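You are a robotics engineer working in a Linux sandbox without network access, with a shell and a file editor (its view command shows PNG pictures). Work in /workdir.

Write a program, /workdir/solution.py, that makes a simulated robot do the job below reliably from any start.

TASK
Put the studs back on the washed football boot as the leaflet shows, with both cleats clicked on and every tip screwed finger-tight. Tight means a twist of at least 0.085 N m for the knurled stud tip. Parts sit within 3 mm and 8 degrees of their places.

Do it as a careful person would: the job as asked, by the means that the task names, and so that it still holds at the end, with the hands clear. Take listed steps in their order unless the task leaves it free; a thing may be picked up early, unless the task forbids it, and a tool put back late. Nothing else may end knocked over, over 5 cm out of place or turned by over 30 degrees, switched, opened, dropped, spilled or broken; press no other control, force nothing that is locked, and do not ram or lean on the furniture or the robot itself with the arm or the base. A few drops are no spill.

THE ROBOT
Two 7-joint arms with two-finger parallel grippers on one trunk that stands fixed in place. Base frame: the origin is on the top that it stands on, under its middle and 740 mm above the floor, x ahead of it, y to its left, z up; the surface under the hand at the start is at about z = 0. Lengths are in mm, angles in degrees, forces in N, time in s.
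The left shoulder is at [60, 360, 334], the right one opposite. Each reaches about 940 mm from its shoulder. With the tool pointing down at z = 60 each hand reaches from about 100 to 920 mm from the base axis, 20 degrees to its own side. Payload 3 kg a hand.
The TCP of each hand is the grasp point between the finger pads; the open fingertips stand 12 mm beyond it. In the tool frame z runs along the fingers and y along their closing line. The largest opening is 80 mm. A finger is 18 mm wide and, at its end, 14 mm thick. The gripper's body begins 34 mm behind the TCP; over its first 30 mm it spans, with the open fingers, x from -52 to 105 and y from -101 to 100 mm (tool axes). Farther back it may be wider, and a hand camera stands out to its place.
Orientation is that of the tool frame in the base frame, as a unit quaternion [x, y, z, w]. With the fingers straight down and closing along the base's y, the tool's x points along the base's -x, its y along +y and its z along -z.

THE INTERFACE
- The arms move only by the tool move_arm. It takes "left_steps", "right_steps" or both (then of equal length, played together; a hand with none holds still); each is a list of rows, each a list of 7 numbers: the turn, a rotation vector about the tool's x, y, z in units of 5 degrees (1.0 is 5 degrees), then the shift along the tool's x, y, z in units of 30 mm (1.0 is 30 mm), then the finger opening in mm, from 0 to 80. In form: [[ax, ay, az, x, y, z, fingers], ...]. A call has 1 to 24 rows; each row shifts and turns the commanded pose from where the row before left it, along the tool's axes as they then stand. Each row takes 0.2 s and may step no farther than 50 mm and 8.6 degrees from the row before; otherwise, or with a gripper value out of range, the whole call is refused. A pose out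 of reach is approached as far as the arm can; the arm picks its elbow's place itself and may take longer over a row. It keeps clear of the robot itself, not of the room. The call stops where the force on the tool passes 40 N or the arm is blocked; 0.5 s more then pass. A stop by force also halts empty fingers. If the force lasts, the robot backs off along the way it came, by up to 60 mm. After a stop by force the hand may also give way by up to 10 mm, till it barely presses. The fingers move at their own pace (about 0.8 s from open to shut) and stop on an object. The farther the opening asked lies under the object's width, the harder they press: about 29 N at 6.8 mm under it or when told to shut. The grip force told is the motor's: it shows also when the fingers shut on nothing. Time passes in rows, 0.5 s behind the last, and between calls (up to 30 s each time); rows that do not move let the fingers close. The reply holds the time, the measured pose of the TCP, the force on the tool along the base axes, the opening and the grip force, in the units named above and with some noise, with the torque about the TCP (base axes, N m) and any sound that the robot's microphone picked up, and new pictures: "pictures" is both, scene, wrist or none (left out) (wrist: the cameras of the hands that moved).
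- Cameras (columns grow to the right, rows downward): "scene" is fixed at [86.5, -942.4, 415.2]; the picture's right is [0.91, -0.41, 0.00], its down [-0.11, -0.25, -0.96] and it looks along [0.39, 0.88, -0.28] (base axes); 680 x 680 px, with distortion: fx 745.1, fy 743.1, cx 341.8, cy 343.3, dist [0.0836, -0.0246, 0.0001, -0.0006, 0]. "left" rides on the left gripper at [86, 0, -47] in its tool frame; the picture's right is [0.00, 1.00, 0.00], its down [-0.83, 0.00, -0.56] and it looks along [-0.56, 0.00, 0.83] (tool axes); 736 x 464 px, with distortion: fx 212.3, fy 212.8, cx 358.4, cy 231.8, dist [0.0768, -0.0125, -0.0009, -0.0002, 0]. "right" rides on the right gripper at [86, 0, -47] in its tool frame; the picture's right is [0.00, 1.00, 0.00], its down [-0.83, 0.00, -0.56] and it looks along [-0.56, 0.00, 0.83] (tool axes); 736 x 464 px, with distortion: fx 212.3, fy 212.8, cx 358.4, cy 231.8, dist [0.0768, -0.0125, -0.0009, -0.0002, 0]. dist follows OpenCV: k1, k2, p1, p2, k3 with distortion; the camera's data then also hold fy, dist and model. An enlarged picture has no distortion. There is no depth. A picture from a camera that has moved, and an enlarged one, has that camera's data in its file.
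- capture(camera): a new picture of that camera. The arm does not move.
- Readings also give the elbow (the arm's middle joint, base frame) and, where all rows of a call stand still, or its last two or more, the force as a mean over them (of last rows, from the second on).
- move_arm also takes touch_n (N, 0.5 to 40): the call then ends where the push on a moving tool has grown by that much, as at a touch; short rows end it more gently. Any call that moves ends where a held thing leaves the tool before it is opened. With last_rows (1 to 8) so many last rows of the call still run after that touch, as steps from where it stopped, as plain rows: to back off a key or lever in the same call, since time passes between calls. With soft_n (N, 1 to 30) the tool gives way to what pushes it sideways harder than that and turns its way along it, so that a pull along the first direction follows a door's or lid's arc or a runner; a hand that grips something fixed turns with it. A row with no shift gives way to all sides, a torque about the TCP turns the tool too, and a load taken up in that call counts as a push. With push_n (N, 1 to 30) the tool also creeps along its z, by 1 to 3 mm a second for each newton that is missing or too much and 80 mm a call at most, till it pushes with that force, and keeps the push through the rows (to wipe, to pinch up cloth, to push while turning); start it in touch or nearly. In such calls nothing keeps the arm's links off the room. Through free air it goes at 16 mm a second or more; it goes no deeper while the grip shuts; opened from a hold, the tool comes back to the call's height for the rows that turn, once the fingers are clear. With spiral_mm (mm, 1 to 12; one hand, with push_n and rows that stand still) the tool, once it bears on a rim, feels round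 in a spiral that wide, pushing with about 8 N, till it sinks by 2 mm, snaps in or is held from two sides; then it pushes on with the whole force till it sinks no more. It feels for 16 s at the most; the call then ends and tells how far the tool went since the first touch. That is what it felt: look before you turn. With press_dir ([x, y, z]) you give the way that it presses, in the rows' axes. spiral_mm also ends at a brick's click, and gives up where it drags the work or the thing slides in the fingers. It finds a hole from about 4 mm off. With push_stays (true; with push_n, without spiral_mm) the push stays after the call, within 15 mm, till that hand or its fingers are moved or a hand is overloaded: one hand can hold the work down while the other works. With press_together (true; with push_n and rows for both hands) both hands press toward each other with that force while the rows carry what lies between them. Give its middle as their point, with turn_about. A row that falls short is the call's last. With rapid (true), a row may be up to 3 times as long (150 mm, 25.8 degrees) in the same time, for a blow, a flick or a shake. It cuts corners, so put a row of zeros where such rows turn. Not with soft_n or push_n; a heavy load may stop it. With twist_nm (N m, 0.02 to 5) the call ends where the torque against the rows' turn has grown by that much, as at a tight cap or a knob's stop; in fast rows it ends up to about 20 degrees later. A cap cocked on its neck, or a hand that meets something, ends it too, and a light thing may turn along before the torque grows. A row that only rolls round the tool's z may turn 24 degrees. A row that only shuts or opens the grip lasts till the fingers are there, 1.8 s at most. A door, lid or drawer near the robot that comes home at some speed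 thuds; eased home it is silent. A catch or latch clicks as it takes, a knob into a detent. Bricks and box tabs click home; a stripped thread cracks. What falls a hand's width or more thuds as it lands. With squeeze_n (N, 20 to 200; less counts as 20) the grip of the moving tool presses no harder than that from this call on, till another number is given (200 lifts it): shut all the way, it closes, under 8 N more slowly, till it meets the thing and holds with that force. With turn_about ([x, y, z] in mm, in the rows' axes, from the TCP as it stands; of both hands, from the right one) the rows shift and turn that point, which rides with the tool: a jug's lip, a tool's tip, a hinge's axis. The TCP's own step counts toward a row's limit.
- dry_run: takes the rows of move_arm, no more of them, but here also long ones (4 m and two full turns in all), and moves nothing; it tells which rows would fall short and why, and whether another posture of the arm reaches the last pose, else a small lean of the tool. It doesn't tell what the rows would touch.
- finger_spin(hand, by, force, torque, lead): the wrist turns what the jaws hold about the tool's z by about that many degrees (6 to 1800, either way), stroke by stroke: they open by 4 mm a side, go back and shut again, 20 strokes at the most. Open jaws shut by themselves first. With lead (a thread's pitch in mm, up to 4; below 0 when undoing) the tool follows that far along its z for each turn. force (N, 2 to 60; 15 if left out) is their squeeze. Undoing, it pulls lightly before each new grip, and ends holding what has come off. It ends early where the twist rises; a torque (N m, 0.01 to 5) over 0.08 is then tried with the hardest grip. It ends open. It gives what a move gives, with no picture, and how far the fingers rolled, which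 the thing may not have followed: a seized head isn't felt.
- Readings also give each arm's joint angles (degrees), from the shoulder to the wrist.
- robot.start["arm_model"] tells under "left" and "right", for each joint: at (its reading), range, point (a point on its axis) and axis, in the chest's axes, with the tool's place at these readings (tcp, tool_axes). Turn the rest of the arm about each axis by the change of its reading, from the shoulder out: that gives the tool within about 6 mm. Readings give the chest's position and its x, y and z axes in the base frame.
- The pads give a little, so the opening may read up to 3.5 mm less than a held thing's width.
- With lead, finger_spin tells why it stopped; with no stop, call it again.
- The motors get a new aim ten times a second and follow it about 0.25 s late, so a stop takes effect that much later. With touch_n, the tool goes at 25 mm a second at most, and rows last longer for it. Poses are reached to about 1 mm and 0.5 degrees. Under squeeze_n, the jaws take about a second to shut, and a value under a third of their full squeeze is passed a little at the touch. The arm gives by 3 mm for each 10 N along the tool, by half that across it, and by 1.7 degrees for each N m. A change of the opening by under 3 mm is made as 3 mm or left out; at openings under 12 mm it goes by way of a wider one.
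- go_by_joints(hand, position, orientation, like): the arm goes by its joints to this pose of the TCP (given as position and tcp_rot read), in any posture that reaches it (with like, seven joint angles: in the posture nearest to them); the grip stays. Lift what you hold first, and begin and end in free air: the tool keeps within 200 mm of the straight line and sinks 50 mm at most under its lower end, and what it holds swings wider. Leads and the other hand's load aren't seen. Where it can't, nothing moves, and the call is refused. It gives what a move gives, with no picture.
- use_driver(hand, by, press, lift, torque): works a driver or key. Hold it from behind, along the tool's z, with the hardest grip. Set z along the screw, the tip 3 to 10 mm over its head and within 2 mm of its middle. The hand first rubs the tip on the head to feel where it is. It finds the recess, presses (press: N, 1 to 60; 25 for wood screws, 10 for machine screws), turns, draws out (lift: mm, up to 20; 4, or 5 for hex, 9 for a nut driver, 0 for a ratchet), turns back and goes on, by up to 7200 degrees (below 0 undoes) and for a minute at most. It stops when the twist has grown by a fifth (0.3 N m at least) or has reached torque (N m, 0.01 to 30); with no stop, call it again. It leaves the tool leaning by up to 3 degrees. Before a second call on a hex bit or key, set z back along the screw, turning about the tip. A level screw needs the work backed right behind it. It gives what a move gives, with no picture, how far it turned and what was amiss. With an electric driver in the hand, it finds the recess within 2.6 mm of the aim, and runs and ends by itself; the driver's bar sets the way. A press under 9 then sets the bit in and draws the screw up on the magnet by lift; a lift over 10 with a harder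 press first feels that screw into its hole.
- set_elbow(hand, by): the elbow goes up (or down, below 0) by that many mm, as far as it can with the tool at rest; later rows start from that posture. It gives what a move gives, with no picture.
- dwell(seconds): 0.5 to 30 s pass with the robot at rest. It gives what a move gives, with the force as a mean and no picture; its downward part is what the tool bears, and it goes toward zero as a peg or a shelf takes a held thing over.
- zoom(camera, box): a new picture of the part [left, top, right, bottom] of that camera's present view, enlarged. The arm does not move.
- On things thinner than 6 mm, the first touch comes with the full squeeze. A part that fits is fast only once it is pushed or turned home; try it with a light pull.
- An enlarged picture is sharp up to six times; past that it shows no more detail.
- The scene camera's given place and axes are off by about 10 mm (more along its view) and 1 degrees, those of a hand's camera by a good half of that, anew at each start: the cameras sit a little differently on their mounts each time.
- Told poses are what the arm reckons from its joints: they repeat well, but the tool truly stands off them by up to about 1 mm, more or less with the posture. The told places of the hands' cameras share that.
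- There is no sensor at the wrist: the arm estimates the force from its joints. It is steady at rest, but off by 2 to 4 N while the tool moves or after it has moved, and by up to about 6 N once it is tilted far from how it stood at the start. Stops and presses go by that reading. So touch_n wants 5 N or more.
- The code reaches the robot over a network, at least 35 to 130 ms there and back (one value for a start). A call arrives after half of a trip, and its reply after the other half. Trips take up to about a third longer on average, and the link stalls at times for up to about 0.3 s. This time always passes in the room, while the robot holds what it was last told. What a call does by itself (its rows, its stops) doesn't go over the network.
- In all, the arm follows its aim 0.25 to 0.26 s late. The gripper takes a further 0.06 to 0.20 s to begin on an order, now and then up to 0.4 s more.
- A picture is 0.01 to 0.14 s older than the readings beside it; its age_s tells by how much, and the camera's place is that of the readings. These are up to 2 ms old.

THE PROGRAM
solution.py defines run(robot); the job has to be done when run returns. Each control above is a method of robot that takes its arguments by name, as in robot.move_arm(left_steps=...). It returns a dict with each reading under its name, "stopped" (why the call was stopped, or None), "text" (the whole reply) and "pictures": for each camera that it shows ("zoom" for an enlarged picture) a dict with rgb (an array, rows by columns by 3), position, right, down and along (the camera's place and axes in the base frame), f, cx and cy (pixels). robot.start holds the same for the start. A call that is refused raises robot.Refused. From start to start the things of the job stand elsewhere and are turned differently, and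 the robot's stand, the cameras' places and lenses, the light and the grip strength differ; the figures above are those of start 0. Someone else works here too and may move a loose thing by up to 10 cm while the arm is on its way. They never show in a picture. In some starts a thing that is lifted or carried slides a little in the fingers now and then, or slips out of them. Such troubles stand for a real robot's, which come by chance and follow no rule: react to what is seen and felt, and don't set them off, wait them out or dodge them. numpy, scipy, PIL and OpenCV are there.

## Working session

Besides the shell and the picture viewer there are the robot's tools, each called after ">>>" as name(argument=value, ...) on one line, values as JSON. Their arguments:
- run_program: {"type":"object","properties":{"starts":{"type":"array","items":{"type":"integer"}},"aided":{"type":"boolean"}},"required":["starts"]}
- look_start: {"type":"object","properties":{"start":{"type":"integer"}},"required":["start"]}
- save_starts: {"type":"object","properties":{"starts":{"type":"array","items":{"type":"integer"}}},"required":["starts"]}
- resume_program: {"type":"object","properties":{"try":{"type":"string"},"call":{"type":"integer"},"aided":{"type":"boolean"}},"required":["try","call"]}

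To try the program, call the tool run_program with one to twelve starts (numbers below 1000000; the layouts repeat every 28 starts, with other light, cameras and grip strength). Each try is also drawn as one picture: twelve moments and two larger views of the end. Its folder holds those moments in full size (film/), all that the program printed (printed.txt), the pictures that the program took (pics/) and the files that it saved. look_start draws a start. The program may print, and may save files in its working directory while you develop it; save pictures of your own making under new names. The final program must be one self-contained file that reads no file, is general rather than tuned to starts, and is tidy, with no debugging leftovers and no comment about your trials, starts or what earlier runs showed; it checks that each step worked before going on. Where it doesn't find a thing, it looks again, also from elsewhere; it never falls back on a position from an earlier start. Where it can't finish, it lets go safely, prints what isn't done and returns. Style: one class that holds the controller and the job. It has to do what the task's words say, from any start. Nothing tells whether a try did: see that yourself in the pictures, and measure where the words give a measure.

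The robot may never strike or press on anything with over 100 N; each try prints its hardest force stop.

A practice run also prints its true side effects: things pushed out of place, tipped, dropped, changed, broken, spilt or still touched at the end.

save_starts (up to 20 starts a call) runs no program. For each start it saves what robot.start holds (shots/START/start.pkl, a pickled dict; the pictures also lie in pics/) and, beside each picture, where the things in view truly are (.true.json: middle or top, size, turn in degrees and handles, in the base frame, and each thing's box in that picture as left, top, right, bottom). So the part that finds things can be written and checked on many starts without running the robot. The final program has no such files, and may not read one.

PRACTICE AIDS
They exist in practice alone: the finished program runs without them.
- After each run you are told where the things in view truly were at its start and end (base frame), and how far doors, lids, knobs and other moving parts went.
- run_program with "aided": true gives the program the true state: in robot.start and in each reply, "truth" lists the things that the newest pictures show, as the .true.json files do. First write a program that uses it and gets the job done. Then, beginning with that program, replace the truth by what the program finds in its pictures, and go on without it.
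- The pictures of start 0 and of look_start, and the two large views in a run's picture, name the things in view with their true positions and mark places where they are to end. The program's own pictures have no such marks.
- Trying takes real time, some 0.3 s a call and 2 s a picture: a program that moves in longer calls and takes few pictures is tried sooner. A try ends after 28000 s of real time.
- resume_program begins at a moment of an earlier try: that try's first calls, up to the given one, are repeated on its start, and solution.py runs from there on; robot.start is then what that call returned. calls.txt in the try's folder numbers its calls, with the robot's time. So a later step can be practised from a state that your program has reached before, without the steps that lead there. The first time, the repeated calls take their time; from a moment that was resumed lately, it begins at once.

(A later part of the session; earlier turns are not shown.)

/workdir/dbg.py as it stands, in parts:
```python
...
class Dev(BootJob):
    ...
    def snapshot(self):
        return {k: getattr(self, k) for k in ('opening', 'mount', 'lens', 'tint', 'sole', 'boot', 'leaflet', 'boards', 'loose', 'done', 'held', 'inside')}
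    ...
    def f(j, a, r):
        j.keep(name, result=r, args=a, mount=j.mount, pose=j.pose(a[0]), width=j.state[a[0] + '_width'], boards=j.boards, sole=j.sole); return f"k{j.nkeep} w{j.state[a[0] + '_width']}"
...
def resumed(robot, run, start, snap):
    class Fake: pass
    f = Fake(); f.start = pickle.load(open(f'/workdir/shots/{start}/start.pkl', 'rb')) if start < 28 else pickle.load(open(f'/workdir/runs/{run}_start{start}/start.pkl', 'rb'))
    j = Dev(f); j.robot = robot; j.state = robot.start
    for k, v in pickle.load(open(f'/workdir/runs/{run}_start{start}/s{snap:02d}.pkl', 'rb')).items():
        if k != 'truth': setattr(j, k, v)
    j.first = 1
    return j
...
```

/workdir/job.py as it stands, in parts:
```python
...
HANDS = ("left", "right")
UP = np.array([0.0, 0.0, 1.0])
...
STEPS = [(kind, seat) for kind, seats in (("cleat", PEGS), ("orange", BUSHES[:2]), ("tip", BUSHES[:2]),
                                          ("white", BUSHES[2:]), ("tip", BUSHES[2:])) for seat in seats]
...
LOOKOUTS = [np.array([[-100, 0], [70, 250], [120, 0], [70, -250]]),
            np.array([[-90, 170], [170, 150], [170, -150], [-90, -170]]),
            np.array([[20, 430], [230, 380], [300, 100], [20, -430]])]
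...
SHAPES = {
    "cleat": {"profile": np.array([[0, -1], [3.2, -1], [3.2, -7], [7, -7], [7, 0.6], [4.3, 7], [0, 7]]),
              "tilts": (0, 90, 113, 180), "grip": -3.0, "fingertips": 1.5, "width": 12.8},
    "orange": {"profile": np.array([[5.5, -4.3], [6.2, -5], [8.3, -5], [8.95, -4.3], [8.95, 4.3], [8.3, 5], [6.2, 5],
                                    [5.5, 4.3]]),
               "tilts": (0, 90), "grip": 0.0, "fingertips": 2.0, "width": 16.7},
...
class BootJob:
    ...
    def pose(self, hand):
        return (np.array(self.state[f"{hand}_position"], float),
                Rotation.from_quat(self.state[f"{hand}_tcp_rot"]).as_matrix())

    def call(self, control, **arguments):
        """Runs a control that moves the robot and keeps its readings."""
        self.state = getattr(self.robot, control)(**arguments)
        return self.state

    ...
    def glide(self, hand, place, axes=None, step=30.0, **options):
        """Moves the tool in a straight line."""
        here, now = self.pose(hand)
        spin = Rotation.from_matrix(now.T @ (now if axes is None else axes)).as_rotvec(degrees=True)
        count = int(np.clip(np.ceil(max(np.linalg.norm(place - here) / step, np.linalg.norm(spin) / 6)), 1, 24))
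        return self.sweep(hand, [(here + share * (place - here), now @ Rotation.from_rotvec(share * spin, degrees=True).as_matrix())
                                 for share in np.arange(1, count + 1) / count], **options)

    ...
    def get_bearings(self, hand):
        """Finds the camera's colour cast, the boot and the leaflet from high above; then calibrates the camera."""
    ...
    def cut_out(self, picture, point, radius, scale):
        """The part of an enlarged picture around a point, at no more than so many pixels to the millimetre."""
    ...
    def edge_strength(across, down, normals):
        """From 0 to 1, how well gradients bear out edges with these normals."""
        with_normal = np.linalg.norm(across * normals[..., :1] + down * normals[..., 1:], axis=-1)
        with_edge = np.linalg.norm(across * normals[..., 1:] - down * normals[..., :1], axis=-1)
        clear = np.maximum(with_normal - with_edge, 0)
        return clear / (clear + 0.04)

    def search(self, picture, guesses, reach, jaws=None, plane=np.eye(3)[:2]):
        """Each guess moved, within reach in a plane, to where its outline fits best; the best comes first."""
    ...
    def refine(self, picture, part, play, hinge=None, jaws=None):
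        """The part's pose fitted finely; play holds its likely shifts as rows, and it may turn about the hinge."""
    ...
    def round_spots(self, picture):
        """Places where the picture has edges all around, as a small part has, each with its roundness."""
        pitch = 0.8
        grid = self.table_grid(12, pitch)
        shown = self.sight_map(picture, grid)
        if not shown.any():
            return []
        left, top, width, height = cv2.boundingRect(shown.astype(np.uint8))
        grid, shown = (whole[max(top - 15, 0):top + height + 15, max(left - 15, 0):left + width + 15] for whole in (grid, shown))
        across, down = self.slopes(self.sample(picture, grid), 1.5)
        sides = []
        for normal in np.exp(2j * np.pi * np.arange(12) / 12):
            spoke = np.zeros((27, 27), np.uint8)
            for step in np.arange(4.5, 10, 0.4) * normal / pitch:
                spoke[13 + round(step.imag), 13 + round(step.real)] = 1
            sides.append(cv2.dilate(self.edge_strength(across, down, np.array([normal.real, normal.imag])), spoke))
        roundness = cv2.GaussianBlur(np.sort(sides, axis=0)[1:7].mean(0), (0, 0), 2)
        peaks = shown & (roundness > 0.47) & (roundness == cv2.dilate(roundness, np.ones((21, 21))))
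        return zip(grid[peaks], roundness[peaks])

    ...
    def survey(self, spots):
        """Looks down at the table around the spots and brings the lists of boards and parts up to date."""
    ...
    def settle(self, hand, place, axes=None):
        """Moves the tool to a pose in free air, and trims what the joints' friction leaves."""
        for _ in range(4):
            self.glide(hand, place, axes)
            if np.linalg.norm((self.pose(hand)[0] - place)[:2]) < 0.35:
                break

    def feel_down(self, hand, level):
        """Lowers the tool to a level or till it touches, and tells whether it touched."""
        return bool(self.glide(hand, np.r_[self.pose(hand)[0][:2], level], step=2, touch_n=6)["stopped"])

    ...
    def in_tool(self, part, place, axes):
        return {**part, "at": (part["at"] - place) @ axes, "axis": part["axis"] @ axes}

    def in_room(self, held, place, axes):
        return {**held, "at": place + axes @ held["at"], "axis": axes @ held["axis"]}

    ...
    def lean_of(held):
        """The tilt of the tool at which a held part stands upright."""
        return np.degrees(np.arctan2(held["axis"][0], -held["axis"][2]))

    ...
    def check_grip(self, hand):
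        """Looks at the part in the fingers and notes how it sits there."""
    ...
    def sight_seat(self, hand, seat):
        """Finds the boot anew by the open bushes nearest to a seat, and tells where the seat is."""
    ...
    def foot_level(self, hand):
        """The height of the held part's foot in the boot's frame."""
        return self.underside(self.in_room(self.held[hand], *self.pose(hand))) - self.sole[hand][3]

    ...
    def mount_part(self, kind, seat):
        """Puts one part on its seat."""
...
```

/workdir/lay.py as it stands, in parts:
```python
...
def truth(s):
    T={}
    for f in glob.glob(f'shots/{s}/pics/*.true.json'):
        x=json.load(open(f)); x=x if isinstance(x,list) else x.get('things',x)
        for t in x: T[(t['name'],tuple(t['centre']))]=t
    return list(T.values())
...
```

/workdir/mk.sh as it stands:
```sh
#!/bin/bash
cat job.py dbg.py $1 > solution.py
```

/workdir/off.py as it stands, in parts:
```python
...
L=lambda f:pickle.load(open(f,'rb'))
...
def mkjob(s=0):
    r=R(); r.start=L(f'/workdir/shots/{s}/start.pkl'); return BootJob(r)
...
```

View /workdir/v/a.png

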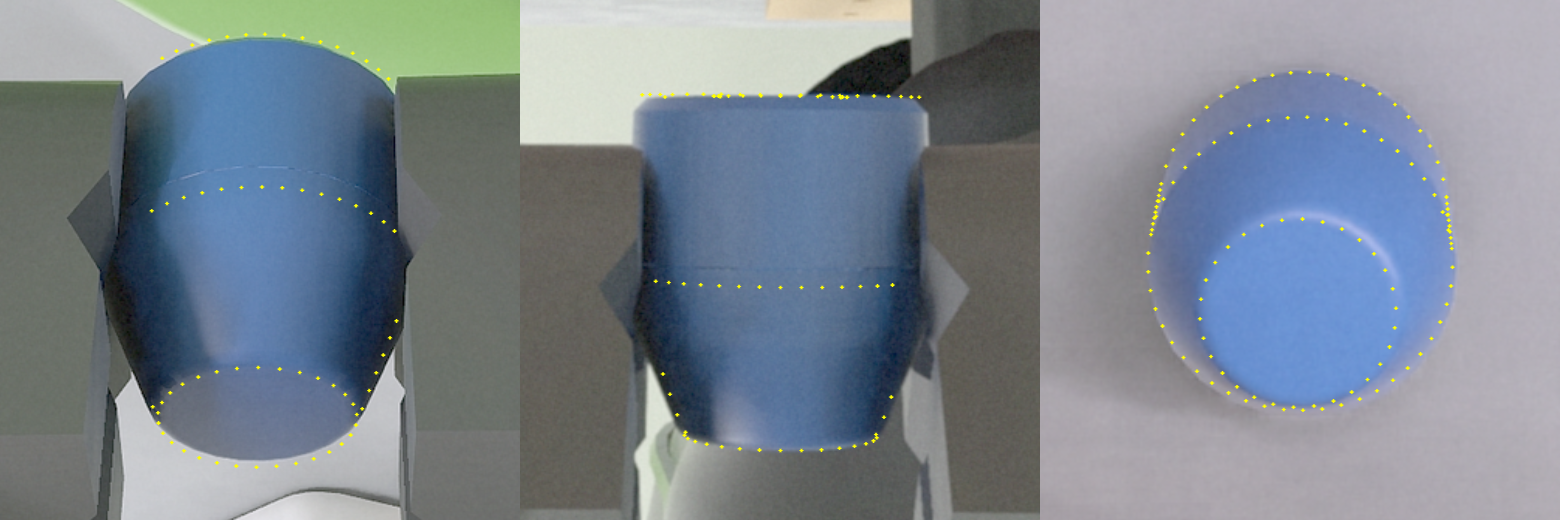

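```bash
cd /workdir && cat > t19.py <<'E'
from off import *
import job,re,sys
def refit(j,p,prior):
    place,axes=p['pose']; part=j.in_room(prior,place,axes); jaws=place,axes,p['width']
    picture=j.cut_out(p,part['at'],18,9)
    guesses=[{**part,"axis":Rotation.from_rotvec(s*axes[:,1],degrees=True).apply(part["axis"])} for s in (0,-10,10,-20,20,-35,35)]
    guesses=j.search(picture,guesses,6,jaws,axes[:,:2].T*[[1],[0.15]])
    free=max((j.refine(picture,g,(axes*[3,.6,.3]).T,axes[:,1],jaws) for g in guesses[:3]),key=lambda f:f['fit'])
    g=j.search(picture,[part],3,jaws,axes[:,:2].T*[[1],[0.3]])[0]
    fixed=j.refine(picture,g,(axes*[3,1,.15]).T,None,jaws)
    return j.in_tool(free,place,axes),j.in_tool(fixed,place,axes)
for prof in ([[0,-1],[3.2,-1],[3.2,-7],[7,-7],[7,.6],[4.3,7],[0,7]],[[0,-1],[3.2,-1],[3.2,-7],[6.5,-7],[6.95,-6.5],[6.95,1.0],[4.3,6.9],[0,6.9]],[[0,-1],[3.2,-1],[3.2,-7],[6.5,-7],[6.95,-6.5],[6.95,1.0],[4.15,7],[0,7]]):
    SHAPES['cleat']['profile']=np.array(prof,float); print(prof)
    for s,k in ((11,2),(11,3),(11,5),(10,2),(10,7),(6,4),(6,7),(6,9)):
        p=L(glob.glob(f'runs/026_start{s}/k{k:03d}_*')[0]); p['rgb']=p['rgb'].astype('f4')
        j=mkjob(s); j.mount=p['mount']
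        a,b=refit(j,p,{'kind':'cleat','at':np.array([0,0,6.7]),'axis':-UP})
        print(s,k,a['at'],'lean %.1f fit %.2f'%(j.lean_of(a),a['fit']),'foot',a['at']-7*a['axis'],'| fixed',b['at'],'%.2f'%b['fit'])
E
python t19.py
```

```text
[[0, -1], [3.2, -1], [3.2, -7], [7, -7], [7, 0.6], [4.3, 7], [0, 7]]
11 2 [-0.25 -0.52  7.06] lean 3.3 fit 0.49 foot [-0.66 -0.52 14.04] | fixed [ 0.75 -0.5   6.74] 0.46
11 3 [ 1.1  -0.02  6.93] lean 2.3 fit 0.49 foot [ 0.82 -0.02 13.92] | fixed [1.76 0.01 6.76] 0.47
11 5 [ 1.42 -0.32  6.96] lean 1.2 fit 0.57 foot [ 1.27 -0.32 13.96] | fixed [ 1.68 -0.35  6.81] 0.54
10 2 [ 0.2  -0.69  7.24] lean -0.4 fit 0.55 foot [ 0.25 -0.69 14.24] | fixed [ 0.86 -0.73  6.9 ] 0.50
10 7 [0.19 0.41 7.14] lean -1.0 fit 0.57 foot [ 0.31  0.41 14.13] | fixed [0.62 0.42 6.88] 0.54
6 4 [-0.71  0.1   7.08] lean -0.9 fit 0.58 foot [-0.6   0.1  14.08] | fixed [-0.3   0.1   6.83] 0.54
6 7 [-0.45  0.3   6.94] lean 3.4 fit 0.51 foot [-0.86  0.3  13.93] | fixed [0.07 0.37 6.86] 0.45
6 9 [0.93 0.18 7.27] lean 0.6 fit 0.50 foot [ 0.86  0.18 14.27] | fixed [2.16 0.05 6.91] 0.40
[[0, -1], [3.2, -1], [3.2, -7], [6.5, -7], [6.95, -6.5], [6.95, 1.0], [4.3, 6.9], [0, 6.9]]
11 2 [ 0.15 -0.51  6.88] lean 1.0 fit 0.61 foot [ 0.03 -0.51 13.88] | fixed [ 0.32 -0.55  6.77] 0.59
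11 3 [ 0.95 -0.29  6.92] lean 2.1 fit 0.61 foot [ 0.7  -0.29 13.91] | fixed [ 1.3  -0.31  6.78] 0.59
11 5 [ 2.05 -0.31  6.67] lean -0.4 fit 0.66 foot [ 2.1  -0.31 13.67] | fixed [ 1.93 -0.31  6.71] 0.66
10 2 [ 1.33 -0.71  6.75] lean -1.5 fit 0.67 foot [ 1.51 -0.71 13.74] | fixed [ 1.24 -0.64  6.75] 0.66
10 7 [1.15 0.36 6.74] lean -2.1 fit 0.67 foot [ 1.4   0.36 13.74] | fixed [1.13 0.41 6.72] 0.66
6 4 [0.09 0.07 6.77] lean 0.3 fit 0.67 foot [ 0.05  0.07 13.77] | fixed [0.16 0.04 6.73] 0.67
6 7 [0.34 0.46 6.83] lean 0.6 fit 0.66 foot [ 0.27  0.46 13.83] | fixed [0.51 0.43 6.76] 0.65
6 9 [1.85 0.2  6.91] lean -1.0 fit 0.65 foot [ 1.97  0.2  13.91] | fixed [2.05 0.21 6.78] 0.64
[[0, -1], [3.2, -1], [3.2, -7], [6.5, -7], [6.95, -6.5], [6.95, 1.0], [4.15, 7], [0, 7]]
11 2 [ 0.21 -0.49  6.83] lean 1.8 fit 0.61 foot [-0.01 -0.49 13.82] | fixed [ 0.35 -0.49  6.79] 0.59
11 3 [ 1.03 -0.32  6.85] lean 3.6 fit 0.60 foot [ 0.6  -0.32 13.84] | fixed [ 1.25 -0.27  6.75] 0.58
11 5 [ 2.   -0.3   6.64] lean 0.3 fit 0.64 foot [ 1.96 -0.3  13.64] | fixed [ 1.98 -0.27  6.68] 0.64
10 2 [ 1.2  -0.65  6.81] lean -0.0 fit 0.66 foot [ 1.21 -0.65 13.81] | fixed [ 1.33 -0.71  6.73] 0.65
10 7 [1.08 0.42 6.72] lean 1.0 fit 0.66 foot [ 0.96  0.42 13.72] | fixed [1.11 0.38 6.72] 0.66
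6 4 [-0.05  0.17  6.79] lean 2.0 fit 0.67 foot [-0.29  0.17 13.78] | fixed [0.23 0.17 6.69] 0.66
6 7 [0.34 0.31 6.82] lean 2.2 fit 0.65 foot [ 0.07  0.31 13.82] | fixed [0.63 0.32 6.79] 0.63
6 9 [1.88 0.   6.84] lean 1.1 fit 0.63 foot [ 1.74  0.   13.84] | fixed [2.04 0.17 6.77] 0.62
```

```bash
cd /workdir && python - <<'E'
s=open('job.py').read()
s=s.replace('''[[0, -1], [3.2, -1], [3.2, -7], [7, -7], [7, 0.6], [4.3, 7], [0, 7]]),''','''[[0, -1], [3.2, -1], [3.2, -7], [6.5, -7], [6.95, -6.5], [6.95, 1], [4.3, 6.95],
                                   [0, 6.95]]),''')
open('job.py','w').write(s)
E
cat > exp21.py <<'E'
def offer(self, hand, seat):
    plan = self.inside[hand]; axes = plan['axes']
    z = self.held[hand]['at'][2]
    for d in ((0, 0), (1.2, 0), (-1.2, 0), (0, 1.2), (0, -1.2), (2, 0), (-2, 0), (0, 2), (0, -2), (0, 0)):
        self.glide(hand, plan['places'][4], axes)
        held = self.check_grip(hand)
        self.held[hand] = {**held, "at": np.array([0, held['at'][1], z]), "axis": -UP}
        s = self.sight_seat(hand, seat)
        place = s - axes @ self.held[hand]['at']
        place[2] = self.pose(hand)[0][2] - self.foot_level(hand) + seat[2]
        self.settle(hand, place + axes @ [*d, 0] + 3 * UP, axes)
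        p0 = (self.pose(hand)[0] - place) @ axes
        self.feel_down(hand, place[2] - 3.5)
        p1 = (self.pose(hand)[0] - place) @ axes
        out = []
        for _ in range(2):
            self.call('move_arm', **{f'{hand}_steps': [[0, 0, a, 0, 0, 0, 0] for a in (3, 3, -3, -3, -3, -3, 3, 3)]}, push_n=8)
            out.append(f"{(self.pose(hand)[0] - place) @ axes}F{np.array(self.state[hand + '_ft_force']) @ axes}")
        print(d, 'held', held['at'], 'seat', s[:2], p0[:2], p1, *out)
        self.glide(hand, self.pose(hand)[0] + 12 * UP)
    raise SystemExit
Dev.offer = offer
def run(robot):
    j = resumed(robot, '026', 10, 0)
    try: j.mount_part(*STEPS[0])
    except SystemExit: pass
E
./mk.sh exp21.py
```

```text
(no output)
```

>>> resume_program(try="026_start10", call=79)

```text
start 10: the program ran to its end; ended at 237 s after 123 calls; force stops 0; side effects: boot cleat0 is still touched; picture: runs/028_start10/film.png
truly, at the start (base frame, mm): orange stud collar middle [295.0, 537.0, 21.0], turned -90.0 degrees; orange stud collar middle [295.0, 487.0, 21.0], turned -90.0 degrees; white stud collar middle [296.0, 437.0, 20.0], turned -90.0 degrees; white stud collar middle [296.0, 387.0, 20.0], turned -90.0 degrees; white stud collar middle [345.0, 537.0, 20.0], turned -90.0 degrees; white stud collar middle [345.0, 487.0, 20.0], turned -90.0 degrees; blue cleat middle [411.0, 335.0, 7.0], turned -131.0 degrees; blue cleat middle [251.0, 513.0, 7.0], turned -58.0 degrees; knurled stud tip middle [369.0, 76.0, 8.0], turned -46.0 degrees; knurled stud tip middle [231.0, 213.0, 8.0], turned -11.0 degrees; knurled stud tip middle [264.0, -243.0, 8.0], turned -3.0 degrees; knurled stud tip middle [239.0, -128.0, 8.0], turned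 -88.0 degrees; knurled stud tip middle [315.0, -4.0, 8.0], turned 90.0 degrees; knurled stud tip middle [219.0, 84.0, 8.0], turned -89.0 degrees; boot leaflet middle [528.0, -95.0, 133.0], turned -86.0 degrees; football boot middle [290.0, 150.0, 96.0], turned -90.0 degrees
truly, at the end (base frame, mm): orange stud collar middle [295.0, 537.0, 21.0], turned -90.0 degrees; orange stud collar middle [295.0, 487.0, 21.0], turned -90.0 degrees; white stud collar middle [296.0, 437.0, 20.0], turned -90.0 degrees; white stud collar middle [296.0, 387.0, 20.0], turned -90.0 degrees; white stud collar middle [345.0, 537.0, 20.0], turned -90.0 degrees; white stud collar middle [345.0, 487.0, 20.0], turned -90.0 degrees; blue cleat middle [289.0, 123.0, 160.0], turned -63.0 degrees; blue cleat middle [251.0, 513.0, 7.0], turned -58.0 degrees; knurled stud tip middle [369.0, 76.0, 8.0], turned -46.0 degrees; knurled stud tip middle [231.0, 213.0, 8.0], turned -11.0 degrees; knurled stud tip middle [264.0, -243.0, 8.0], turned -3.0 degrees; knurled stud tip middle [239.0, -128.0, 8.0], turned -88.0 degrees; knurled stud tip middle [315.0, -4.0, 8.0], turned 90.0 degrees; knurled stud tip middle [219.0, 84.0, 8.0], turned -89.0 degrees; football boot middle [288.0, 150.0, 96.0], turned -89.0 degrees; drilled block middle [320.0, -100.0, 9.0], turned -90.0 degrees
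(0, 0) held [ 0.6 -0.5  7.5] seat [289.6 124.3] [-0.1  0.2] [ 0.   0.2 -0.1] [ 0.7 -0.2  3.4]F[-3.5 -0.1 -6.4] [ 0.7 -0.2  3.4]F[-1.3  0.5 -7.2]
(1.2, 0) held [ 0.6 -0.6  7.4] seat [289.4 125.3] [ 1.2 -0.7] [ 1.  -0.5 -1.2] [0.9 0.4 0.4]F[-3.1  1.  -6.7] [0.2 0.1 3.1]F[-2.3  1.8 -5.9]
(-1.2, 0) held [ 1.  -0.4  7.1] seat [289.2 125.1] [-1.2  0.1] [-1.1 -0.3  3. ] [-0.9 -0.1  3.3]F[-3.9  0.7 -9. ] [-0.9 -0.1  3.2]F[-2.8  0.5 -7.9]
(0, 1.2) held [ 0.5 -0.7  7.3] seat [288.5 123.6] [-0.1  1.1] [-0.6  1.3  3.1] [-0.4  1.3  3.3]F[-3.9  0.2 -9.7] [-0.4  1.2  3.2]F[-2.2  0.1 -6.7]
(0, -1.2) held [ 0.4 -0.3  7.3] seat [289.8 121.9] [-0.3 -2.2] [ 0.4 -1.2 -0.3] [-0.1 -1.4  3.3]F[-1.6  1.6 -7. ] [ 0.2 -1.5  3.3]F[-2.3  1.3 -8.9]
(2, 0) held [ 0.1 -0.8  7.2] seat [288.4 122.7] [ 1.9 -0.8] [ 2.  -0.3 -0.2] [ 1.9 -0.8  3.4]F[-2.6  1.4 -4.1] [ 2.2 -0.9  3.6]F[-3.6  0.7 -8.9]
(-2, 0) held [ 0.2 -0.4  7.2] seat [288.6 124.5] [-2.3 -0.4] [-2.1 -0.3 -1.8] [-0.8 -0.3 -0.7]F[ 1.9  0.9 -5.1] [-1.5  0.4  3.6]F[-0.2  1.7 -8. ]
(0, 2) held [ 0.1 -0.6  7.2] seat [288.3 122.8] [0.5 2.3] [ 0.8  2.1 -0.7] [0.3 1.9 3.6]F[-1.7 -0.1 -1.2] [0.5 1.7 3.8]F[-4.1  1.1 -8. ]
(0, -2) held [-0.5 -0.5  7.2] seat [290.  122.1] [-0.6 -2. ] [-0.4 -1.7 -1. ] [-0.1 -1.7  3.5]F[-0.4  1.5 -2.3] [ 0.1 -1.9  3.6]F[ 0.3  0.2 -7.2]
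(0, 0) held [-0.9 -0.4  7.3] seat [288.2 123.2] [0.4 0. ] [0.5 0.4 2.7] [0.7 0.1 3.5]F[-2.  -1.2 -8.3] [0.9 0.2 3.5]F[-2.   0.3 -8.7]
```

```bash
cd /workdir; cat lay.py; python - <<'E'
from lay import *
import collections
for s in range(28):
    T=truth(s)
    c=collections.Counter(t['name'].split()[0] if 'board' not in t['name'] else 'peg' for t in T)
    b=[t for t in T if 'football' in t['name']][0]['centre']
    o=lambda n:[(t['centre'][0]-b[0],t['centre'][1]-b[1],t['yaw']) for t in T if n in t['name']]
    print(s,b[:2],[c[k] for k in('blue','orange','white','knurled')],'blk',o('block'),'peg',o('peg'),'leaf',len(o('leaflet')))
E
```

```text
from off import *
KIND=lambda n:'tip' if 'tip' in n else 'cleat' if 'cleat' in n else n.split()[0]
def truth(s):
    T={}
    for f in glob.glob(f'shots/{s}/pics/*.true.json'):
        x=json.load(open(f)); x=x if isinstance(x,list) else x.get('things',x)
        for t in x: T[(t['name'],tuple(t['centre']))]=t
    return list(T.values())
if __name__=='__main__':
    for s in range(28):
        T=truth(s); print(s,sum(t['size'][0]<30 for t in T),[(t['name'][:14],t['centre'][:2],t['yaw']) for t in T if t['size'][0]>=30])Traceback (most recent call last):
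  File "<stdin>", line 6, in <module>
IndexError: list index out of range
```

```bash
cd /workdir && python - <<'E'
from lay import *
import collections
for s in range(28):
    T=truth(s)
    c=collections.Counter(t['name'].split()[0] if 'board' not in t['name'] else 'peg' for t in T)
    b=([t for t in T if 'football' in t['name']] or [{'centre':[0,0]}])[0]['centre']
    o=lambda n:[(int(t['centre'][0]-b[0]),int(t['centre'][1]-b[1]),int(t['yaw'])) for t in T if n in t['name']]
    print(s,b[:2],[c[k] for k in('blue','orange','white','knurled')],'blk',*o('block'),'peg',*o('peg'),'leaf',len(o('leaflet')))
E
```

```text
0 [0, 0] [2, 2, 4, 6] blk peg leaf 1
1 [240.0, 50.0] [1, 2, 4, 6] blk peg leaf 1
2 [0, 0] [2, 2, 4, 5] blk peg (353, 208, -110) leaf 1
3 [290.0, -50.0] [2, 2, 4, 6] blk peg leaf 1
4 [290.0, 50.0] [2, 2, 4, 6] blk peg leaf 1
5 [0, 0] [1, 2, 4, 6] blk peg leaf 1
6 [240.0, -200.0] [2, 2, 4, 6] blk peg (143, 192, -89) leaf 0
7 [0, 0] [2, 0, 2, 6] blk peg leaf 1
8 [290.0, 0.0] [2, 2, 4, 6] blk peg leaf 1
9 [290.0, 50.0] [2, 2, 4, 6] blk peg leaf 0
10 [290.0, 150.0] [2, 2, 4, 6] blk peg leaf 1
11 [290.0, -50.0] [2, 2, 4, 6] blk peg leaf 1
12 [240.0, 100.0] [2, 2, 4, 6] blk peg leaf 1
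13 [290.0, -50.0] [1, 2, 1, 6] blk (64, -238, -72) peg leaf 1
14 [290.0, -150.0] [2, 2, 4, 5] blk (65, -185, -80) peg leaf 1
15 [290.0, -50.0] [2, 2, 4, 4] blk peg leaf 1
16 [290.0, 50.0] [2, 2, 4, 6] blk peg leaf 1
17 [290.0, -50.0] [2, 2, 4, 5] blk (63, -292, -111) peg leaf 1
18 [290.0, -50.0] [2, 2, 4, 6] blk peg leaf 1
19 [290.0, 50.0] [2, 2, 4, 6] blk peg leaf 1
20 [290.0, 0.0] [1, 2, 0, 3] blk (14, -209, -80) peg leaf 1
21 [290.0, 150.0] [1, 2, 4, 2] blk peg (117, 182, -88) leaf 1
22 [290.0, -50.0] [1, 2, 4, 5] blk peg leaf 1
23 [240.0, -100.0] [2, 2, 3, 3] blk peg leaf 1
24 [0, 0] [2, 2, 4, 6] blk peg (303, 197, -96) leaf 1
25 [0, 0] [2, 2, 4, 2] blk peg leaf 1
26 [190.0, 0.0] [2, 2, 4, 6] blk peg leaf 1
27 [290.0, -50.0] [2, 2, 4, 6] blk peg leaf 1
```

```bash
cd /workdir && python - <<'E'
s=open('job.py').read()
s=s.replace('''            sides.append(cv2.dilate(self.edge_strength(across, down, np.array([normal.real, normal.imag])), spoke))''','''            strength = self.edge_strength(across, down, np.array([normal.real, normal.imag]))
            sides.append(cv2.dilate(strength, spoke, borderValue=0))''')
open('job.py','w').write(s)
E
cat > exp22.py <<'E'
def run(robot):
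    pickle.dump(robot.start, open('start.pkl', 'wb'))
    j = Dev(robot)
    try:
        for h in HANDS: j.get_bearings(h)
        j.survey(j.boot[:2] + LOOKOUTS[0])
    except Exception: traceback.print_exc(limit=-2)
    pickle.dump({**j.snapshot(), 'truth': list(getattr(j, 'T', {}).values())}, open('s00.pkl', 'wb'))
E
./mk.sh exp22.py
```

```text
(no output)
```

>>> run_program(starts=[1,2,3,4,5,7,9,12,13,14], aided=true)

```text
start 1: the program ran to its end; ended at 96 s after 89 calls; force stops 0; side effects: none; picture: runs/029_start1/film.png
truly, at the start (base frame, mm): orange stud collar middle [375.0, 419.0, 21.0], turned -114.0 degrees; orange stud collar middle [354.0, 373.0, 21.0], turned -114.0 degrees; white stud collar middle [334.0, 327.0, 20.0], turned -114.0 degrees; white stud collar middle [313.0, 282.0, 20.0], turned -114.0 degrees; white stud collar middle [421.0, 398.0, 20.0], turned -114.0 degrees; white stud collar middle [400.0, 353.0, 20.0], turned -114.0 degrees; blue cleat middle [157.0, 209.0, 7.0], turned -35.0 degrees; knurled stud tip middle [149.0, -261.0, 8.0], turned 63.0 degrees; knurled stud tip middle [168.0, 82.0, 8.0], turned -78.0 degrees; knurled stud tip middle [176.0, -315.0, 8.0], turned 58.0 degrees; knurled stud tip middle [154.0, -167.0, 8.0], turned 121.0 degrees; knurled stud tip middle [358.0, -307.0, 8.0], turned 95.0 degrees; knurled stud tip middle [191.0, -189.0, 8.0], turned -7.0 degrees; boot leaflet middle [532.0, -119.0, 133.0], turned -74.0 degrees; football boot middle [240.0, 50.0, 96.0], turned -90.0 degrees
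truly, at the end (base frame, mm): orange stud collar middle [375.0, 419.0, 21.0], turned -114.0 degrees; orange stud collar middle [354.0, 373.0, 21.0], turned -114.0 degrees; white stud collar middle [334.0, 327.0, 20.0], turned -114.0 degrees; white stud collar middle [313.0, 282.0, 20.0], turned -114.0 degrees; white stud collar middle [421.0, 398.0, 20.0], turned -114.0 degrees; white stud collar middle [400.0, 353.0, 20.0], turned -114.0 degrees; blue cleat middle [157.0, 209.0, 7.0], turned -35.0 degrees; knurled stud tip middle [149.0, -261.0, 8.0], turned 63.0 degrees; knurled stud tip middle [168.0, 82.0, 8.0], turned -78.0 degrees; knurled stud tip middle [176.0, -315.0, 8.0], turned 58.0 degrees; knurled stud tip middle [154.0, -167.0, 8.0], turned 121.0 degrees; knurled stud tip middle [358.0, -307.0, 8.0], turned 95.0 degrees; knurled stud tip middle [191.0, -189.0, 8.0], turned -7.0 degrees; boot leaflet middle [532.0, -119.0, 133.0], turned -74.0 degrees; drilled block middle [270.0, -200.0, 9.0], turned -90.0 degrees; football boot middle [240.0, 50.0, 96.0], turned -90.0 degrees

start 2: the program ran to its end; ended at 91 s after 86 calls; force stops 0; side effects: none; picture: runs/029_start2/film.png
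truly, at the start (base frame, mm): orange stud collar middle [355.0, 288.0, 21.0], turned -110.0 degrees; orange stud collar middle [338.0, 240.0, 21.0], turned -110.0 degrees; white stud collar middle [321.0, 193.0, 20.0], turned -110.0 degrees; white stud collar middle [304.0, 146.0, 20.0], turned -110.0 degrees; white stud collar middle [402.0, 271.0, 20.0], turned -110.0 degrees; white stud collar middle [385.0, 224.0, 20.0], turned -110.0 degrees; blue cleat middle [236.0, 282.0, 7.0], turned -141.0 degrees; blue cleat middle [201.0, -29.0, 7.0], turned 14.0 degrees; knurled stud tip middle [378.0, -12.0, 8.0], turned -50.0 degrees; knurled stud tip middle [315.0, -468.0, 8.0], turned -54.0 degrees; knurled stud tip middle [385.0, -225.0, 8.0], turned 161.0 degrees; knurled stud tip middle [376.0, -254.0, 8.0], turned -84.0 degrees; knurled stud tip middle [434.0, -143.0, 8.0], turned -84.0 degrees; boot leaflet middle [513.0, -442.0, 133.0], turned -89.0 degrees; peg board middle [353.0, 208.0, 10.0], turned -110.0 degrees
truly, at the end (base frame, mm): orange stud collar middle [355.0, 288.0, 21.0], turned -110.0 degrees; orange stud collar middle [338.0, 240.0, 21.0], turned -110.0 degrees; white stud collar middle [321.0, 193.0, 20.0], turned -110.0 degrees; white stud collar middle [304.0, 146.0, 20.0], turned -110.0 degrees; white stud collar middle [402.0, 271.0, 20.0], turned -110.0 degrees; white stud collar middle [385.0, 224.0, 20.0], turned -110.0 degrees; blue cleat middle [236.0, 282.0, 7.0], turned -141.0 degrees; blue cleat middle [201.0, -29.0, 7.0], turned 14.0 degrees; knurled stud tip middle [378.0, -12.0, 8.0], turned -50.0 degrees; knurled stud tip middle [315.0, -468.0, 8.0], turned -54.0 degrees; knurled stud tip middle [385.0, -225.0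, 8.0], turned 161.0 degrees; knurled stud tip middle [203.0, -172.0, 8.0], turned -131.0 degrees; knurled stud tip middle [376.0, -254.0, 8.0], turned -84.0 degrees; knurled stud tip middle [434.0, -143.0, 8.0], turned -84.0 degrees; boot leaflet middle [513.0, -442.0, 133.0], turned -89.0 degrees; drilled block middle [320.0, -350.0, 9.0], turned -90.0 degrees

start 3: the program ran to its end; ended at 91 s after 83 calls; force stops 0; side effects: none; picture: runs/029_start3/film.png
truly, at the start (base frame, mm): orange stud collar middle [191.0, 258.0, 21.0], turned -73.0 degrees; orange stud collar middle [206.0, 210.0, 21.0], turned -73.0 degrees; white stud collar middle [220.0, 162.0, 20.0], turned -73.0 degrees; white stud collar middle [234.0, 114.0, 20.0], turned -73.0 degrees; white stud collar middle [239.0, 272.0, 20.0], turned -73.0 degrees; white stud collar middle [253.0, 224.0, 20.0], turned -73.0 degrees; blue cleat middle [395.0, 384.0, 7.0], turned 84.0 degrees; blue cleat middle [286.0, 368.0, 7.0], turned -138.0 degrees; knurled stud tip middle [200.0, -234.0, 8.0], turned 45.0 degrees; knurled stud tip middle [265.0, -282.0, 8.0], turned 125.0 degrees; knurled stud tip middle [416.0, -315.0, 8.0], turned -31.0 degrees; knurled stud tip middle [211.0, -179.0, 8.0], turned -155.0 degrees; knurled stud tip middle [323.0, -412.0, 8.0], turned -171.0 degrees; knurled stud tip middle [422.0, -201.0, 8.0], turned 144.0 degrees; boot leaflet middle [627.0, -247.0, 133.0], turned -94.0 degrees; football boot middle [290.0, -50.0, 96.0], turned -90.0 degrees
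truly, at the end (base frame, mm): orange stud collar middle [191.0, 258.0, 21.0], turned -73.0 degrees; orange stud collar middle [206.0, 210.0, 21.0], turned -73.0 degrees; white stud collar middle [220.0, 162.0, 20.0], turned -73.0 degrees; white stud collar middle [234.0, 114.0, 20.0], turned -73.0 degrees; white stud collar middle [239.0, 272.0, 20.0], turned -73.0 degrees; white stud collar middle [253.0, 224.0, 20.0], turned -73.0 degrees; blue cleat middle [395.0, 384.0, 7.0], turned 84.0 degrees; blue cleat middle [286.0, 368.0, 7.0], turned -138.0 degrees; knurled stud tip middle [200.0, -234.0, 8.0], turned 45.0 degrees; knurled stud tip middle [265.0, -282.0, 8.0], turned 125.0 degrees; knurled stud tip middle [416.0, -315.0, 8.0], turned -31.0 degrees; knurled stud tip middle [211.0, -179.0, 8.0], turned -155.0 degrees; knurled stud tip middle [323.0, -412.0, 8.0], turned -171.0 degrees; knurled stud tip middle [422.0, -201.0, 8.0], turned 144.0 degrees; boot leaflet middle [627.0, -247.0, 133.0], turned -94.0 degrees; drilled block middle [319.0, -225.0, 9.0], turned -87.0 degrees

start 4: the program ran to its end; ended at 99 s after 86 calls; force stops 0; side effects: none; picture: runs/029_start4/film.png
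truly, at the start (base frame, mm): orange stud collar middle [344.0, 413.0, 21.0], turned -101.0 degrees; orange stud collar middle [335.0, 364.0, 21.0], turned -101.0 degrees; white stud collar middle [325.0, 315.0, 20.0], turned -101.0 degrees; white stud collar middle [316.0, 266.0, 20.0], turned -101.0 degrees; white stud collar middle [393.0, 404.0, 20.0], turned -101.0 degrees; white stud collar middle [384.0, 355.0, 20.0], turned -101.0 degrees; blue cleat middle [384.0, 145.0, 7.0], turned 138.0 degrees; blue cleat middle [357.0, -36.0, 7.0], turned -2.0 degrees; knurled stud tip middle [403.0, -317.0, 8.0], turned -173.0 degrees; knurled stud tip middle [410.0, 26.0, 8.0], turned -4.0 degrees; knurled stud tip middle [210.0, -208.0, 8.0], turned 131.0 degrees; knurled stud tip middle [360.0, -300.0, 8.0], turned -62.0 degrees; knurled stud tip middle [231.0, -91.0, 8.0], turned 142.0 degrees; knurled stud tip middle [426.0, -167.0, 8.0], turned 43.0 degrees; boot leaflet middle [595.0, -166.0, 133.0], turned -94.0 degrees; football boot middle [290.0, 50.0, 96.0], turned -90.0 degrees
truly, at the end (base frame, mm): orange stud collar middle [344.0, 413.0, 21.0], turned -101.0 degrees; orange stud collar middle [335.0, 364.0, 21.0], turned -101.0 degrees; white stud collar middle [325.0, 315.0, 20.0], turned -101.0 degrees; white stud collar middle [316.0, 266.0, 20.0], turned -101.0 degrees; white stud collar middle [393.0, 404.0, 20.0], turned -101.0 degrees; white stud collar middle [384.0, 355.0, 20.0], turned -101.0 degrees; blue cleat middle [384.0, 145.0, 7.0], turned 138.0 degrees; blue cleat middle [357.0, -36.0, 7.0], turned -2.0 degrees; knurled stud tip middle [403.0, -317.0, 8.0], turned -173.0 degrees; knurled stud tip middle [410.0, 26.0, 8.0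], turned -4.0 degrees; knurled stud tip middle [210.0, -208.0, 8.0], turned 131.0 degrees; knurled stud tip middle [360.0, -300.0, 8.0], turned -62.0 degrees; knurled stud tip middle [231.0, -91.0, 8.0], turned 142.0 degrees; knurled stud tip middle [426.0, -167.0, 8.0], turned 43.0 degrees; boot leaflet middle [595.0, -166.0, 133.0], turned -94.0 degrees; football boot middle [290.0, 50.0, 96.0], turned -90.0 degrees

start 5: the program ran to its end; ended at 95 s after 91 calls; force stops 0; side effects: none; picture: runs/029_start5/film.png
truly, at the start (base frame, mm): orange stud collar middle [329.0, 247.0, 21.0], turned -74.0 degrees; orange stud collar middle [343.0, 198.0, 21.0], turned -74.0 degrees; white stud collar middle [356.0, 150.0, 20.0], turned -74.0 degrees; white stud collar middle [370.0, 102.0, 20.0], turned -74.0 degrees; white stud collar middle [378.0, 260.0, 20.0], turned -74.0 degrees; white stud collar middle [391.0, 212.0, 20.0], turned -74.0 degrees; blue cleat middle [166.0, 216.0, 7.0], turned 124.0 degrees; knurled stud tip middle [365.0, -183.0, 8.0], turned 125.0 degrees; knurled stud tip middle [376.0, -395.0, 8.0], turned 119.0 degrees; knurled stud tip middle [183.0, -212.0, 8.0], turned -43.0 degrees; knurled stud tip middle [153.0, -53.0, 8.0], turned -51.0 degrees; knurled stud tip middle [167.0, -105.0, 8.0], turned 71.0 degrees; knurled stud tip middle [362.0, -361.0, 8.0], turned 12.0 degrees; boot leaflet middle [589.0, -287.0, 133.0], turned -91.0 degrees
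truly, at the end (base frame, mm): orange stud collar middle [329.0, 247.0, 21.0], turned -74.0 degrees; orange stud collar middle [343.0, 198.0, 21.0], turned -74.0 degrees; white stud collar middle [356.0, 150.0, 20.0], turned -74.0 degrees; white stud collar middle [370.0, 102.0, 20.0], turned -74.0 degrees; white stud collar middle [378.0, 260.0, 20.0], turned -74.0 degrees; white stud collar middle [391.0, 212.0, 20.0], turned -74.0 degrees; blue cleat middle [166.0, 216.0, 7.0], turned 124.0 degrees; blue cleat middle [307.0, -51.0, 7.0], turned -97.0 degrees; knurled stud tip middle [365.0, -183.0, 8.0], turned 125.0 degrees; knurled stud tip middle [376.0, -395.0, 8.0], turned 119.0 degrees; knurled stud tip middle [183.0, -212.0, 8.0], turned -43.0 degrees; knurled stud tip middle [153.0, -53.0, 8.0], turned -51.0 degrees; knurled stud tip middle [167.0, -105.0, 8.0], turned 71.0 degrees; knurled stud tip middle [362.0, -361.0, 8.0], turned 12.0 degrees; drilled block middle [270.0, -300.0, 9.0], turned -90.0 degrees; football boot middle [240.0, -50.0, 96.0], turned -90.0 degrees

start 7: the program ran to its end; ended at 87 s after 84 calls; force stops 0; side effects: none; picture: runs/029_start7/film.png
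truly, at the start (base frame, mm): white stud collar middle [412.0, 380.0, 20.0], turned -83.0 degrees; white stud collar middle [419.0, 331.0, 20.0], turned -83.0 degrees; blue cleat middle [414.0, 25.0, 7.0], turned -27.0 degrees; blue cleat middle [372.0, 147.0, 7.0], turned -95.0 degrees; knurled stud tip middle [356.0, -307.0, 8.0], turned 119.0 degrees; knurled stud tip middle [219.0, -264.0, 8.0], turned -108.0 degrees; knurled stud tip middle [323.0, -79.0, 8.0], turned -109.0 degrees; knurled stud tip middle [383.0, -48.0, 8.0], turned 106.0 degrees; knurled stud tip middle [408.0, -173.0, 8.0], turned 99.0 degrees; knurled stud tip middle [209.0, -64.0, 8.0], turned 126.0 degrees; boot leaflet middle [583.0, -150.0, 133.0], turned -88.0 degrees
truly, at the end (base frame, mm): orange stud collar middle [363.0, 374.0, 21.0], turned -83.0 degrees; orange stud collar middle [369.0, 324.0, 21.0], turned -83.0 degrees; white stud collar middle [375.0, 275.0, 20.0], turned -83.0 degrees; white stud collar middle [381.0, 225.0, 20.0], turned -83.0 degrees; white stud collar middle [412.0, 380.0, 20.0], turned -83.0 degrees; white stud collar middle [419.0, 331.0, 20.0], turned -83.0 degrees; blue cleat middle [414.0, 25.0, 7.0], turned -27.0 degrees; blue cleat middle [372.0, 147.0, 7.0], turned -95.0 degrees; knurled stud tip middle [356.0, -307.0, 8.0], turned 119.0 degrees; knurled stud tip middle [219.0, -264.0, 8.0], turned -108.0 degrees; knurled stud tip middle [323.0, -79.0, 8.0], turned -109.0 degrees; knurled stud tip middle [383.0, -48.0, 8.0], turned 106.0 degrees; knurled stud tip middle [408.0, -173.0, 8.0], turned 99.0 degrees; knurled stud tip middle [209.0, -64.0, 8.0], turned 126.0 degrees; boot leaflet middle [583.0, -150.0, 133.0], turned -88.0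 degrees; football boot middle [290.0, 50.0, 96.0], turned -90.0 degrees

start 9: the program ran to its end; ended at 90 s after 86 calls; force stops 0; side effects: none; picture: runs/029_start9/film.png
truly, at the start (base frame, mm): orange stud collar middle [401.0, 350.0, 21.0], turned -111.0 degrees; orange stud collar middle [383.0, 304.0, 21.0], turned -111.0 degrees; white stud collar middle [365.0, 257.0, 20.0], turned -111.0 degrees; white stud collar middle [347.0, 210.0, 20.0], turned -111.0 degrees; white stud collar middle [448.0, 332.0, 20.0], turned -111.0 degrees; white stud collar middle [430.0, 286.0, 20.0], turned -111.0 degrees; blue cleat middle [211.0, 238.0, 7.0], turned -25.0 degrees; blue cleat middle [436.0, 99.0, 7.0], turned 29.0 degrees; knurled stud tip middle [223.0, -313.0, 8.0], turned 146.0 degrees; knurled stud tip middle [200.0, -164.0, 8.0], turned -103.0 degrees; knurled stud tip middle [384.0, -18.0, 8.0], turned 174.0 degrees; knurled stud tip middle [212.0, 161.0, 8.0], turned -97.0 degrees; knurled stud tip middle [355.0, -96.0, 8.0], turned -38.0 degrees; knurled stud tip middle [258.0, -338.0, 8.0], turned 133.0 degrees; football boot middle [290.0, 50.0, 96.0], turned -90.0 degrees
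truly, at the end (base frame, mm): orange stud collar middle [401.0, 350.0, 21.0], turned -111.0 degrees; orange stud collar middle [383.0, 304.0, 21.0], turned -111.0 degrees; white stud collar middle [365.0, 257.0, 20.0], turned -111.0 degrees; white stud collar middle [347.0, 210.0, 20.0], turned -111.0 degrees; white stud collar middle [448.0, 332.0, 20.0], turned -111.0 degrees; white stud collar middle [430.0, 286.0, 20.0], turned -111.0 degrees; blue cleat middle [211.0, 238.0, 7.0], turned -25.0 degrees; blue cleat middle [436.0, 99.0, 7.0], turned 29.0 degrees; knurled stud tip middle [223.0, -313.0, 8.0], turned 146.0 degrees; knurled stud tip middle [200.0, -164.0, 8.0], turned -103.0 degrees; knurled stud tip middle [384.0, -18.0, 8.0], turned 174.0 degrees; knurled stud tip middle [212.0, 161.0, 8.0], turned -97.0 degrees; knurled stud tip middle [355.0, -96.0, 8.0], turned -38.0 degrees; knurled stud tip middle [258.0, -338.0, 8.0], turned 133.0 degrees; boot leaflet middle [495.0, -317.0, 133.0], turned -87.0 degrees; football boot middle [290.0, 50.0, 96.0], turned -90.0 degrees

start 12: the program ran to its end; ended at 111 s after 96 calls; force stops 0; side effects: none; picture: runs/029_start12/film.png
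truly, at the start (base frame, mm): orange stud collar middle [377.0, 448.0, 21.0], turned -113.0 degrees; orange stud collar middle [358.0, 402.0, 21.0], turned -113.0 degrees; white stud collar middle [339.0, 356.0, 20.0], turned -113.0 degrees; white stud collar middle [320.0, 309.0, 20.0], turned -113.0 degrees; white stud collar middle [423.0, 429.0, 20.0], turned -113.0 degrees; white stud collar middle [404.0, 383.0, 20.0], turned -113.0 degrees; blue cleat middle [376.0, 210.0, 7.0], turned 13.0 degrees; blue cleat middle [277.0, -35.0, 7.0], turned -73.0 degrees; knurled stud tip middle [331.0, 222.0, 8.0], turned -128.0 degrees; knurled stud tip middle [210.0, -60.0, 8.0], turned -60.0 degrees; knurled stud tip middle [346.0, -5.0, 8.0], turned -90.0 degrees; knurled stud tip middle [162.0, -246.0, 8.0], turned -97.0 degrees; knurled stud tip middle [361.0, 127.0, 8.0], turned -163.0 degrees; knurled stud tip middle [226.0, -290.0, 8.0], turned 158.0 degrees; football boot middle [240.0, 100.0, 96.0], turned -90.0 degrees; boot leaflet middle [587.0, -119.0, 133.0], turned -93.0 degrees
truly, at the end (base frame, mm): orange stud collar middle [377.0, 448.0, 21.0], turned -113.0 degrees; orange stud collar middle [358.0, 402.0, 21.0], turned -113.0 degrees; white stud collar middle [339.0, 356.0, 20.0], turned -113.0 degrees; white stud collar middle [320.0, 309.0, 20.0], turned -113.0 degrees; white stud collar middle [423.0, 429.0, 20.0], turned -113.0 degrees; white stud collar middle [404.0, 383.0, 20.0], turned -113.0 degrees; blue cleat middle [376.0, 210.0, 7.0], turned 13.0 degrees; blue cleat middle [277.0, -35.0, 7.0], turned -73.0 degrees; knurled stud tip middle [331.0, 222.0, 8.0], turned -128.0 degrees; knurled stud tip middle [210.0, -60.0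, 8.0], turned -60.0 degrees; knurled stud tip middle [346.0, -5.0, 8.0], turned -90.0 degrees; knurled stud tip middle [162.0, -246.0, 8.0], turned -97.0 degrees; knurled stud tip middle [361.0, 127.0, 8.0], turned -163.0 degrees; knurled stud tip middle [226.0, -290.0, 8.0], turned 158.0 degrees; drilled block middle [270.0, -150.0, 9.0], turned -90.0 degrees; boot leaflet middle [587.0, -119.0, 133.0], turned -93.0 degrees

start 13: the program ran to its end; ended at 83 s after 83 calls; force stops 0; side effects: none; picture: runs/029_start13/film.png
truly, at the start (base frame, mm): orange stud collar middle [236.0, 268.0, 21.0], turned -59.0 degrees; orange stud collar middle [262.0, 225.0, 21.0], turned -59.0 degrees; white stud collar middle [287.0, 182.0, 20.0], turned -59.0 degrees; blue cleat middle [443.0, 62.0, 7.0], turned 127.0 degrees; knurled stud tip middle [226.0, -116.0, 8.0], turned -168.0 degrees; knurled stud tip middle [298.0, -301.0, 8.0], turned -87.0 degrees; knurled stud tip middle [239.0, -181.0, 8.0], turned 125.0 degrees; knurled stud tip middle [386.0, -118.0, 8.0], turned 150.0 degrees; knurled stud tip middle [224.0, -262.0, 8.0], turned -88.0 degrees; knurled stud tip middle [257.0, -335.0, 8.0], turned 136.0 degrees; boot leaflet middle [577.0, -222.0, 133.0], turned -84.0 degrees; football boot middle [290.0, -50.0, 96.0], turned -90.0 degrees; drilled block middle [354.0, -288.0, 9.0], turned -72.0 degrees
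truly, at the end (base frame, mm): orange stud collar middle [236.0, 268.0, 21.0], turned -59.0 degrees; orange stud collar middle [262.0, 225.0, 21.0], turned -59.0 degrees; white stud collar middle [287.0, 182.0, 20.0], turned -59.0 degrees; white stud collar middle [313.0, 139.0, 20.0], turned -59.0 degrees; white stud collar middle [279.0, 294.0, 20.0], turned -59.0 degrees; white stud collar middle [305.0, 251.0, 20.0], turned -59.0 degrees; blue cleat middle [443.0, 62.0, 7.0], turned 127.0 degrees; blue cleat middle [273.0, 362.0, 7.0], turned -62.0 degrees; knurled stud tip middle [226.0, -116.0, 8.0], turned -168.0 degrees; knurled stud tip middle [298.0, -301.0, 8.0], turned -87.0 degrees; knurled stud tip middle [239.0, -181.0, 8.0], turned 125.0 degrees; knurled stud tip middle [386.0, -118.0, 8.0], turned 150.0 degrees; knurled stud tip middle [224.0, -262.0, 8.0], turned -88.0 degrees; knurled stud tip middle [257.0, -335.0, 8.0], turned 136.0 degrees; boot leaflet middle [577.0, -222.0, 133.0], turned -84.0 degrees; drilled block middle [354.0, -288.0, 9.0], turned -72.0 degrees

start 14: the program ran to its end; ended at 82 s after 82 calls; force stops 0; side effects: none; picture: runs/029_start14/film.png
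truly, at the start (base frame, mm): orange stud collar middle [381.0, 212.0, 21.0], turned -130.0 degrees; orange stud collar middle [349.0, 174.0, 21.0], turned -130.0 degrees; white stud collar middle [317.0, 135.0, 20.0], turned -130.0 degrees; white stud collar middle [285.0, 97.0, 20.0], turned -130.0 degrees; white stud collar middle [420.0, 180.0, 20.0], turned -130.0 degrees; white stud collar middle [388.0, 142.0, 20.0], turned -130.0 degrees; blue cleat middle [210.0, -98.0, 7.0], turned -94.0 degrees; blue cleat middle [236.0, -239.0, 7.0], turned -20.0 degrees; knurled stud tip middle [335.0, -522.0, 8.0], turned -105.0 degrees; knurled stud tip middle [259.0, -77.0, 18.0], turned -143.0 degrees; knurled stud tip middle [400.0, -261.0, 8.0], turned 6.0 degrees; knurled stud tip middle [375.0, -158.0, 8.0], turned -97.0 degrees; knurled stud tip middle [300.0, -496.0, 8.0], turned 85.0 degrees; boot leaflet middle [566.0, -318.0, 133.0], turned -89.0 degrees; drilled block middle [355.0, -335.0, 9.0], turned -80.0 degrees; football boot middle [290.0, -150.0, 96.0], turned -90.0 degrees
truly, at the end (base frame, mm): orange stud collar middle [381.0, 212.0, 21.0], turned -130.0 degrees; orange stud collar middle [349.0, 174.0, 21.0], turned -130.0 degrees; white stud collar middle [317.0, 135.0, 20.0], turned -130.0 degrees; white stud collar middle [285.0, 97.0, 20.0], turned -130.0 degrees; white stud collar middle [420.0, 180.0, 20.0], turned -130.0 degrees; white stud collar middle [388.0, 142.0, 20.0], turned -130.0 degrees; blue cleat middle [210.0, -98.0, 7.0], turned -94.0 degrees; blue cleat middle [236.0, -239.0, 7.0], turned -20.0 degrees; knurled stud tip middle [335.0, -522.0, 8.0], turned -105.0 degrees; knurled stud tip middle [259.0, -77.0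, 18.0], turned -143.0 degrees; knurled stud tip middle [400.0, -261.0, 8.0], turned 6.0 degrees; knurled stud tip middle [375.0, -158.0, 8.0], turned -97.0 degrees; knurled stud tip middle [300.0, -496.0, 8.0], turned 85.0 degrees; knurled stud tip middle [272.0, -530.0, 8.0], turned 158.0 degrees; boot leaflet middle [566.0, -318.0, 133.0], turned -89.0 degrees; drilled block middle [355.0, -335.0, 9.0], turned -80.0 degrees
```

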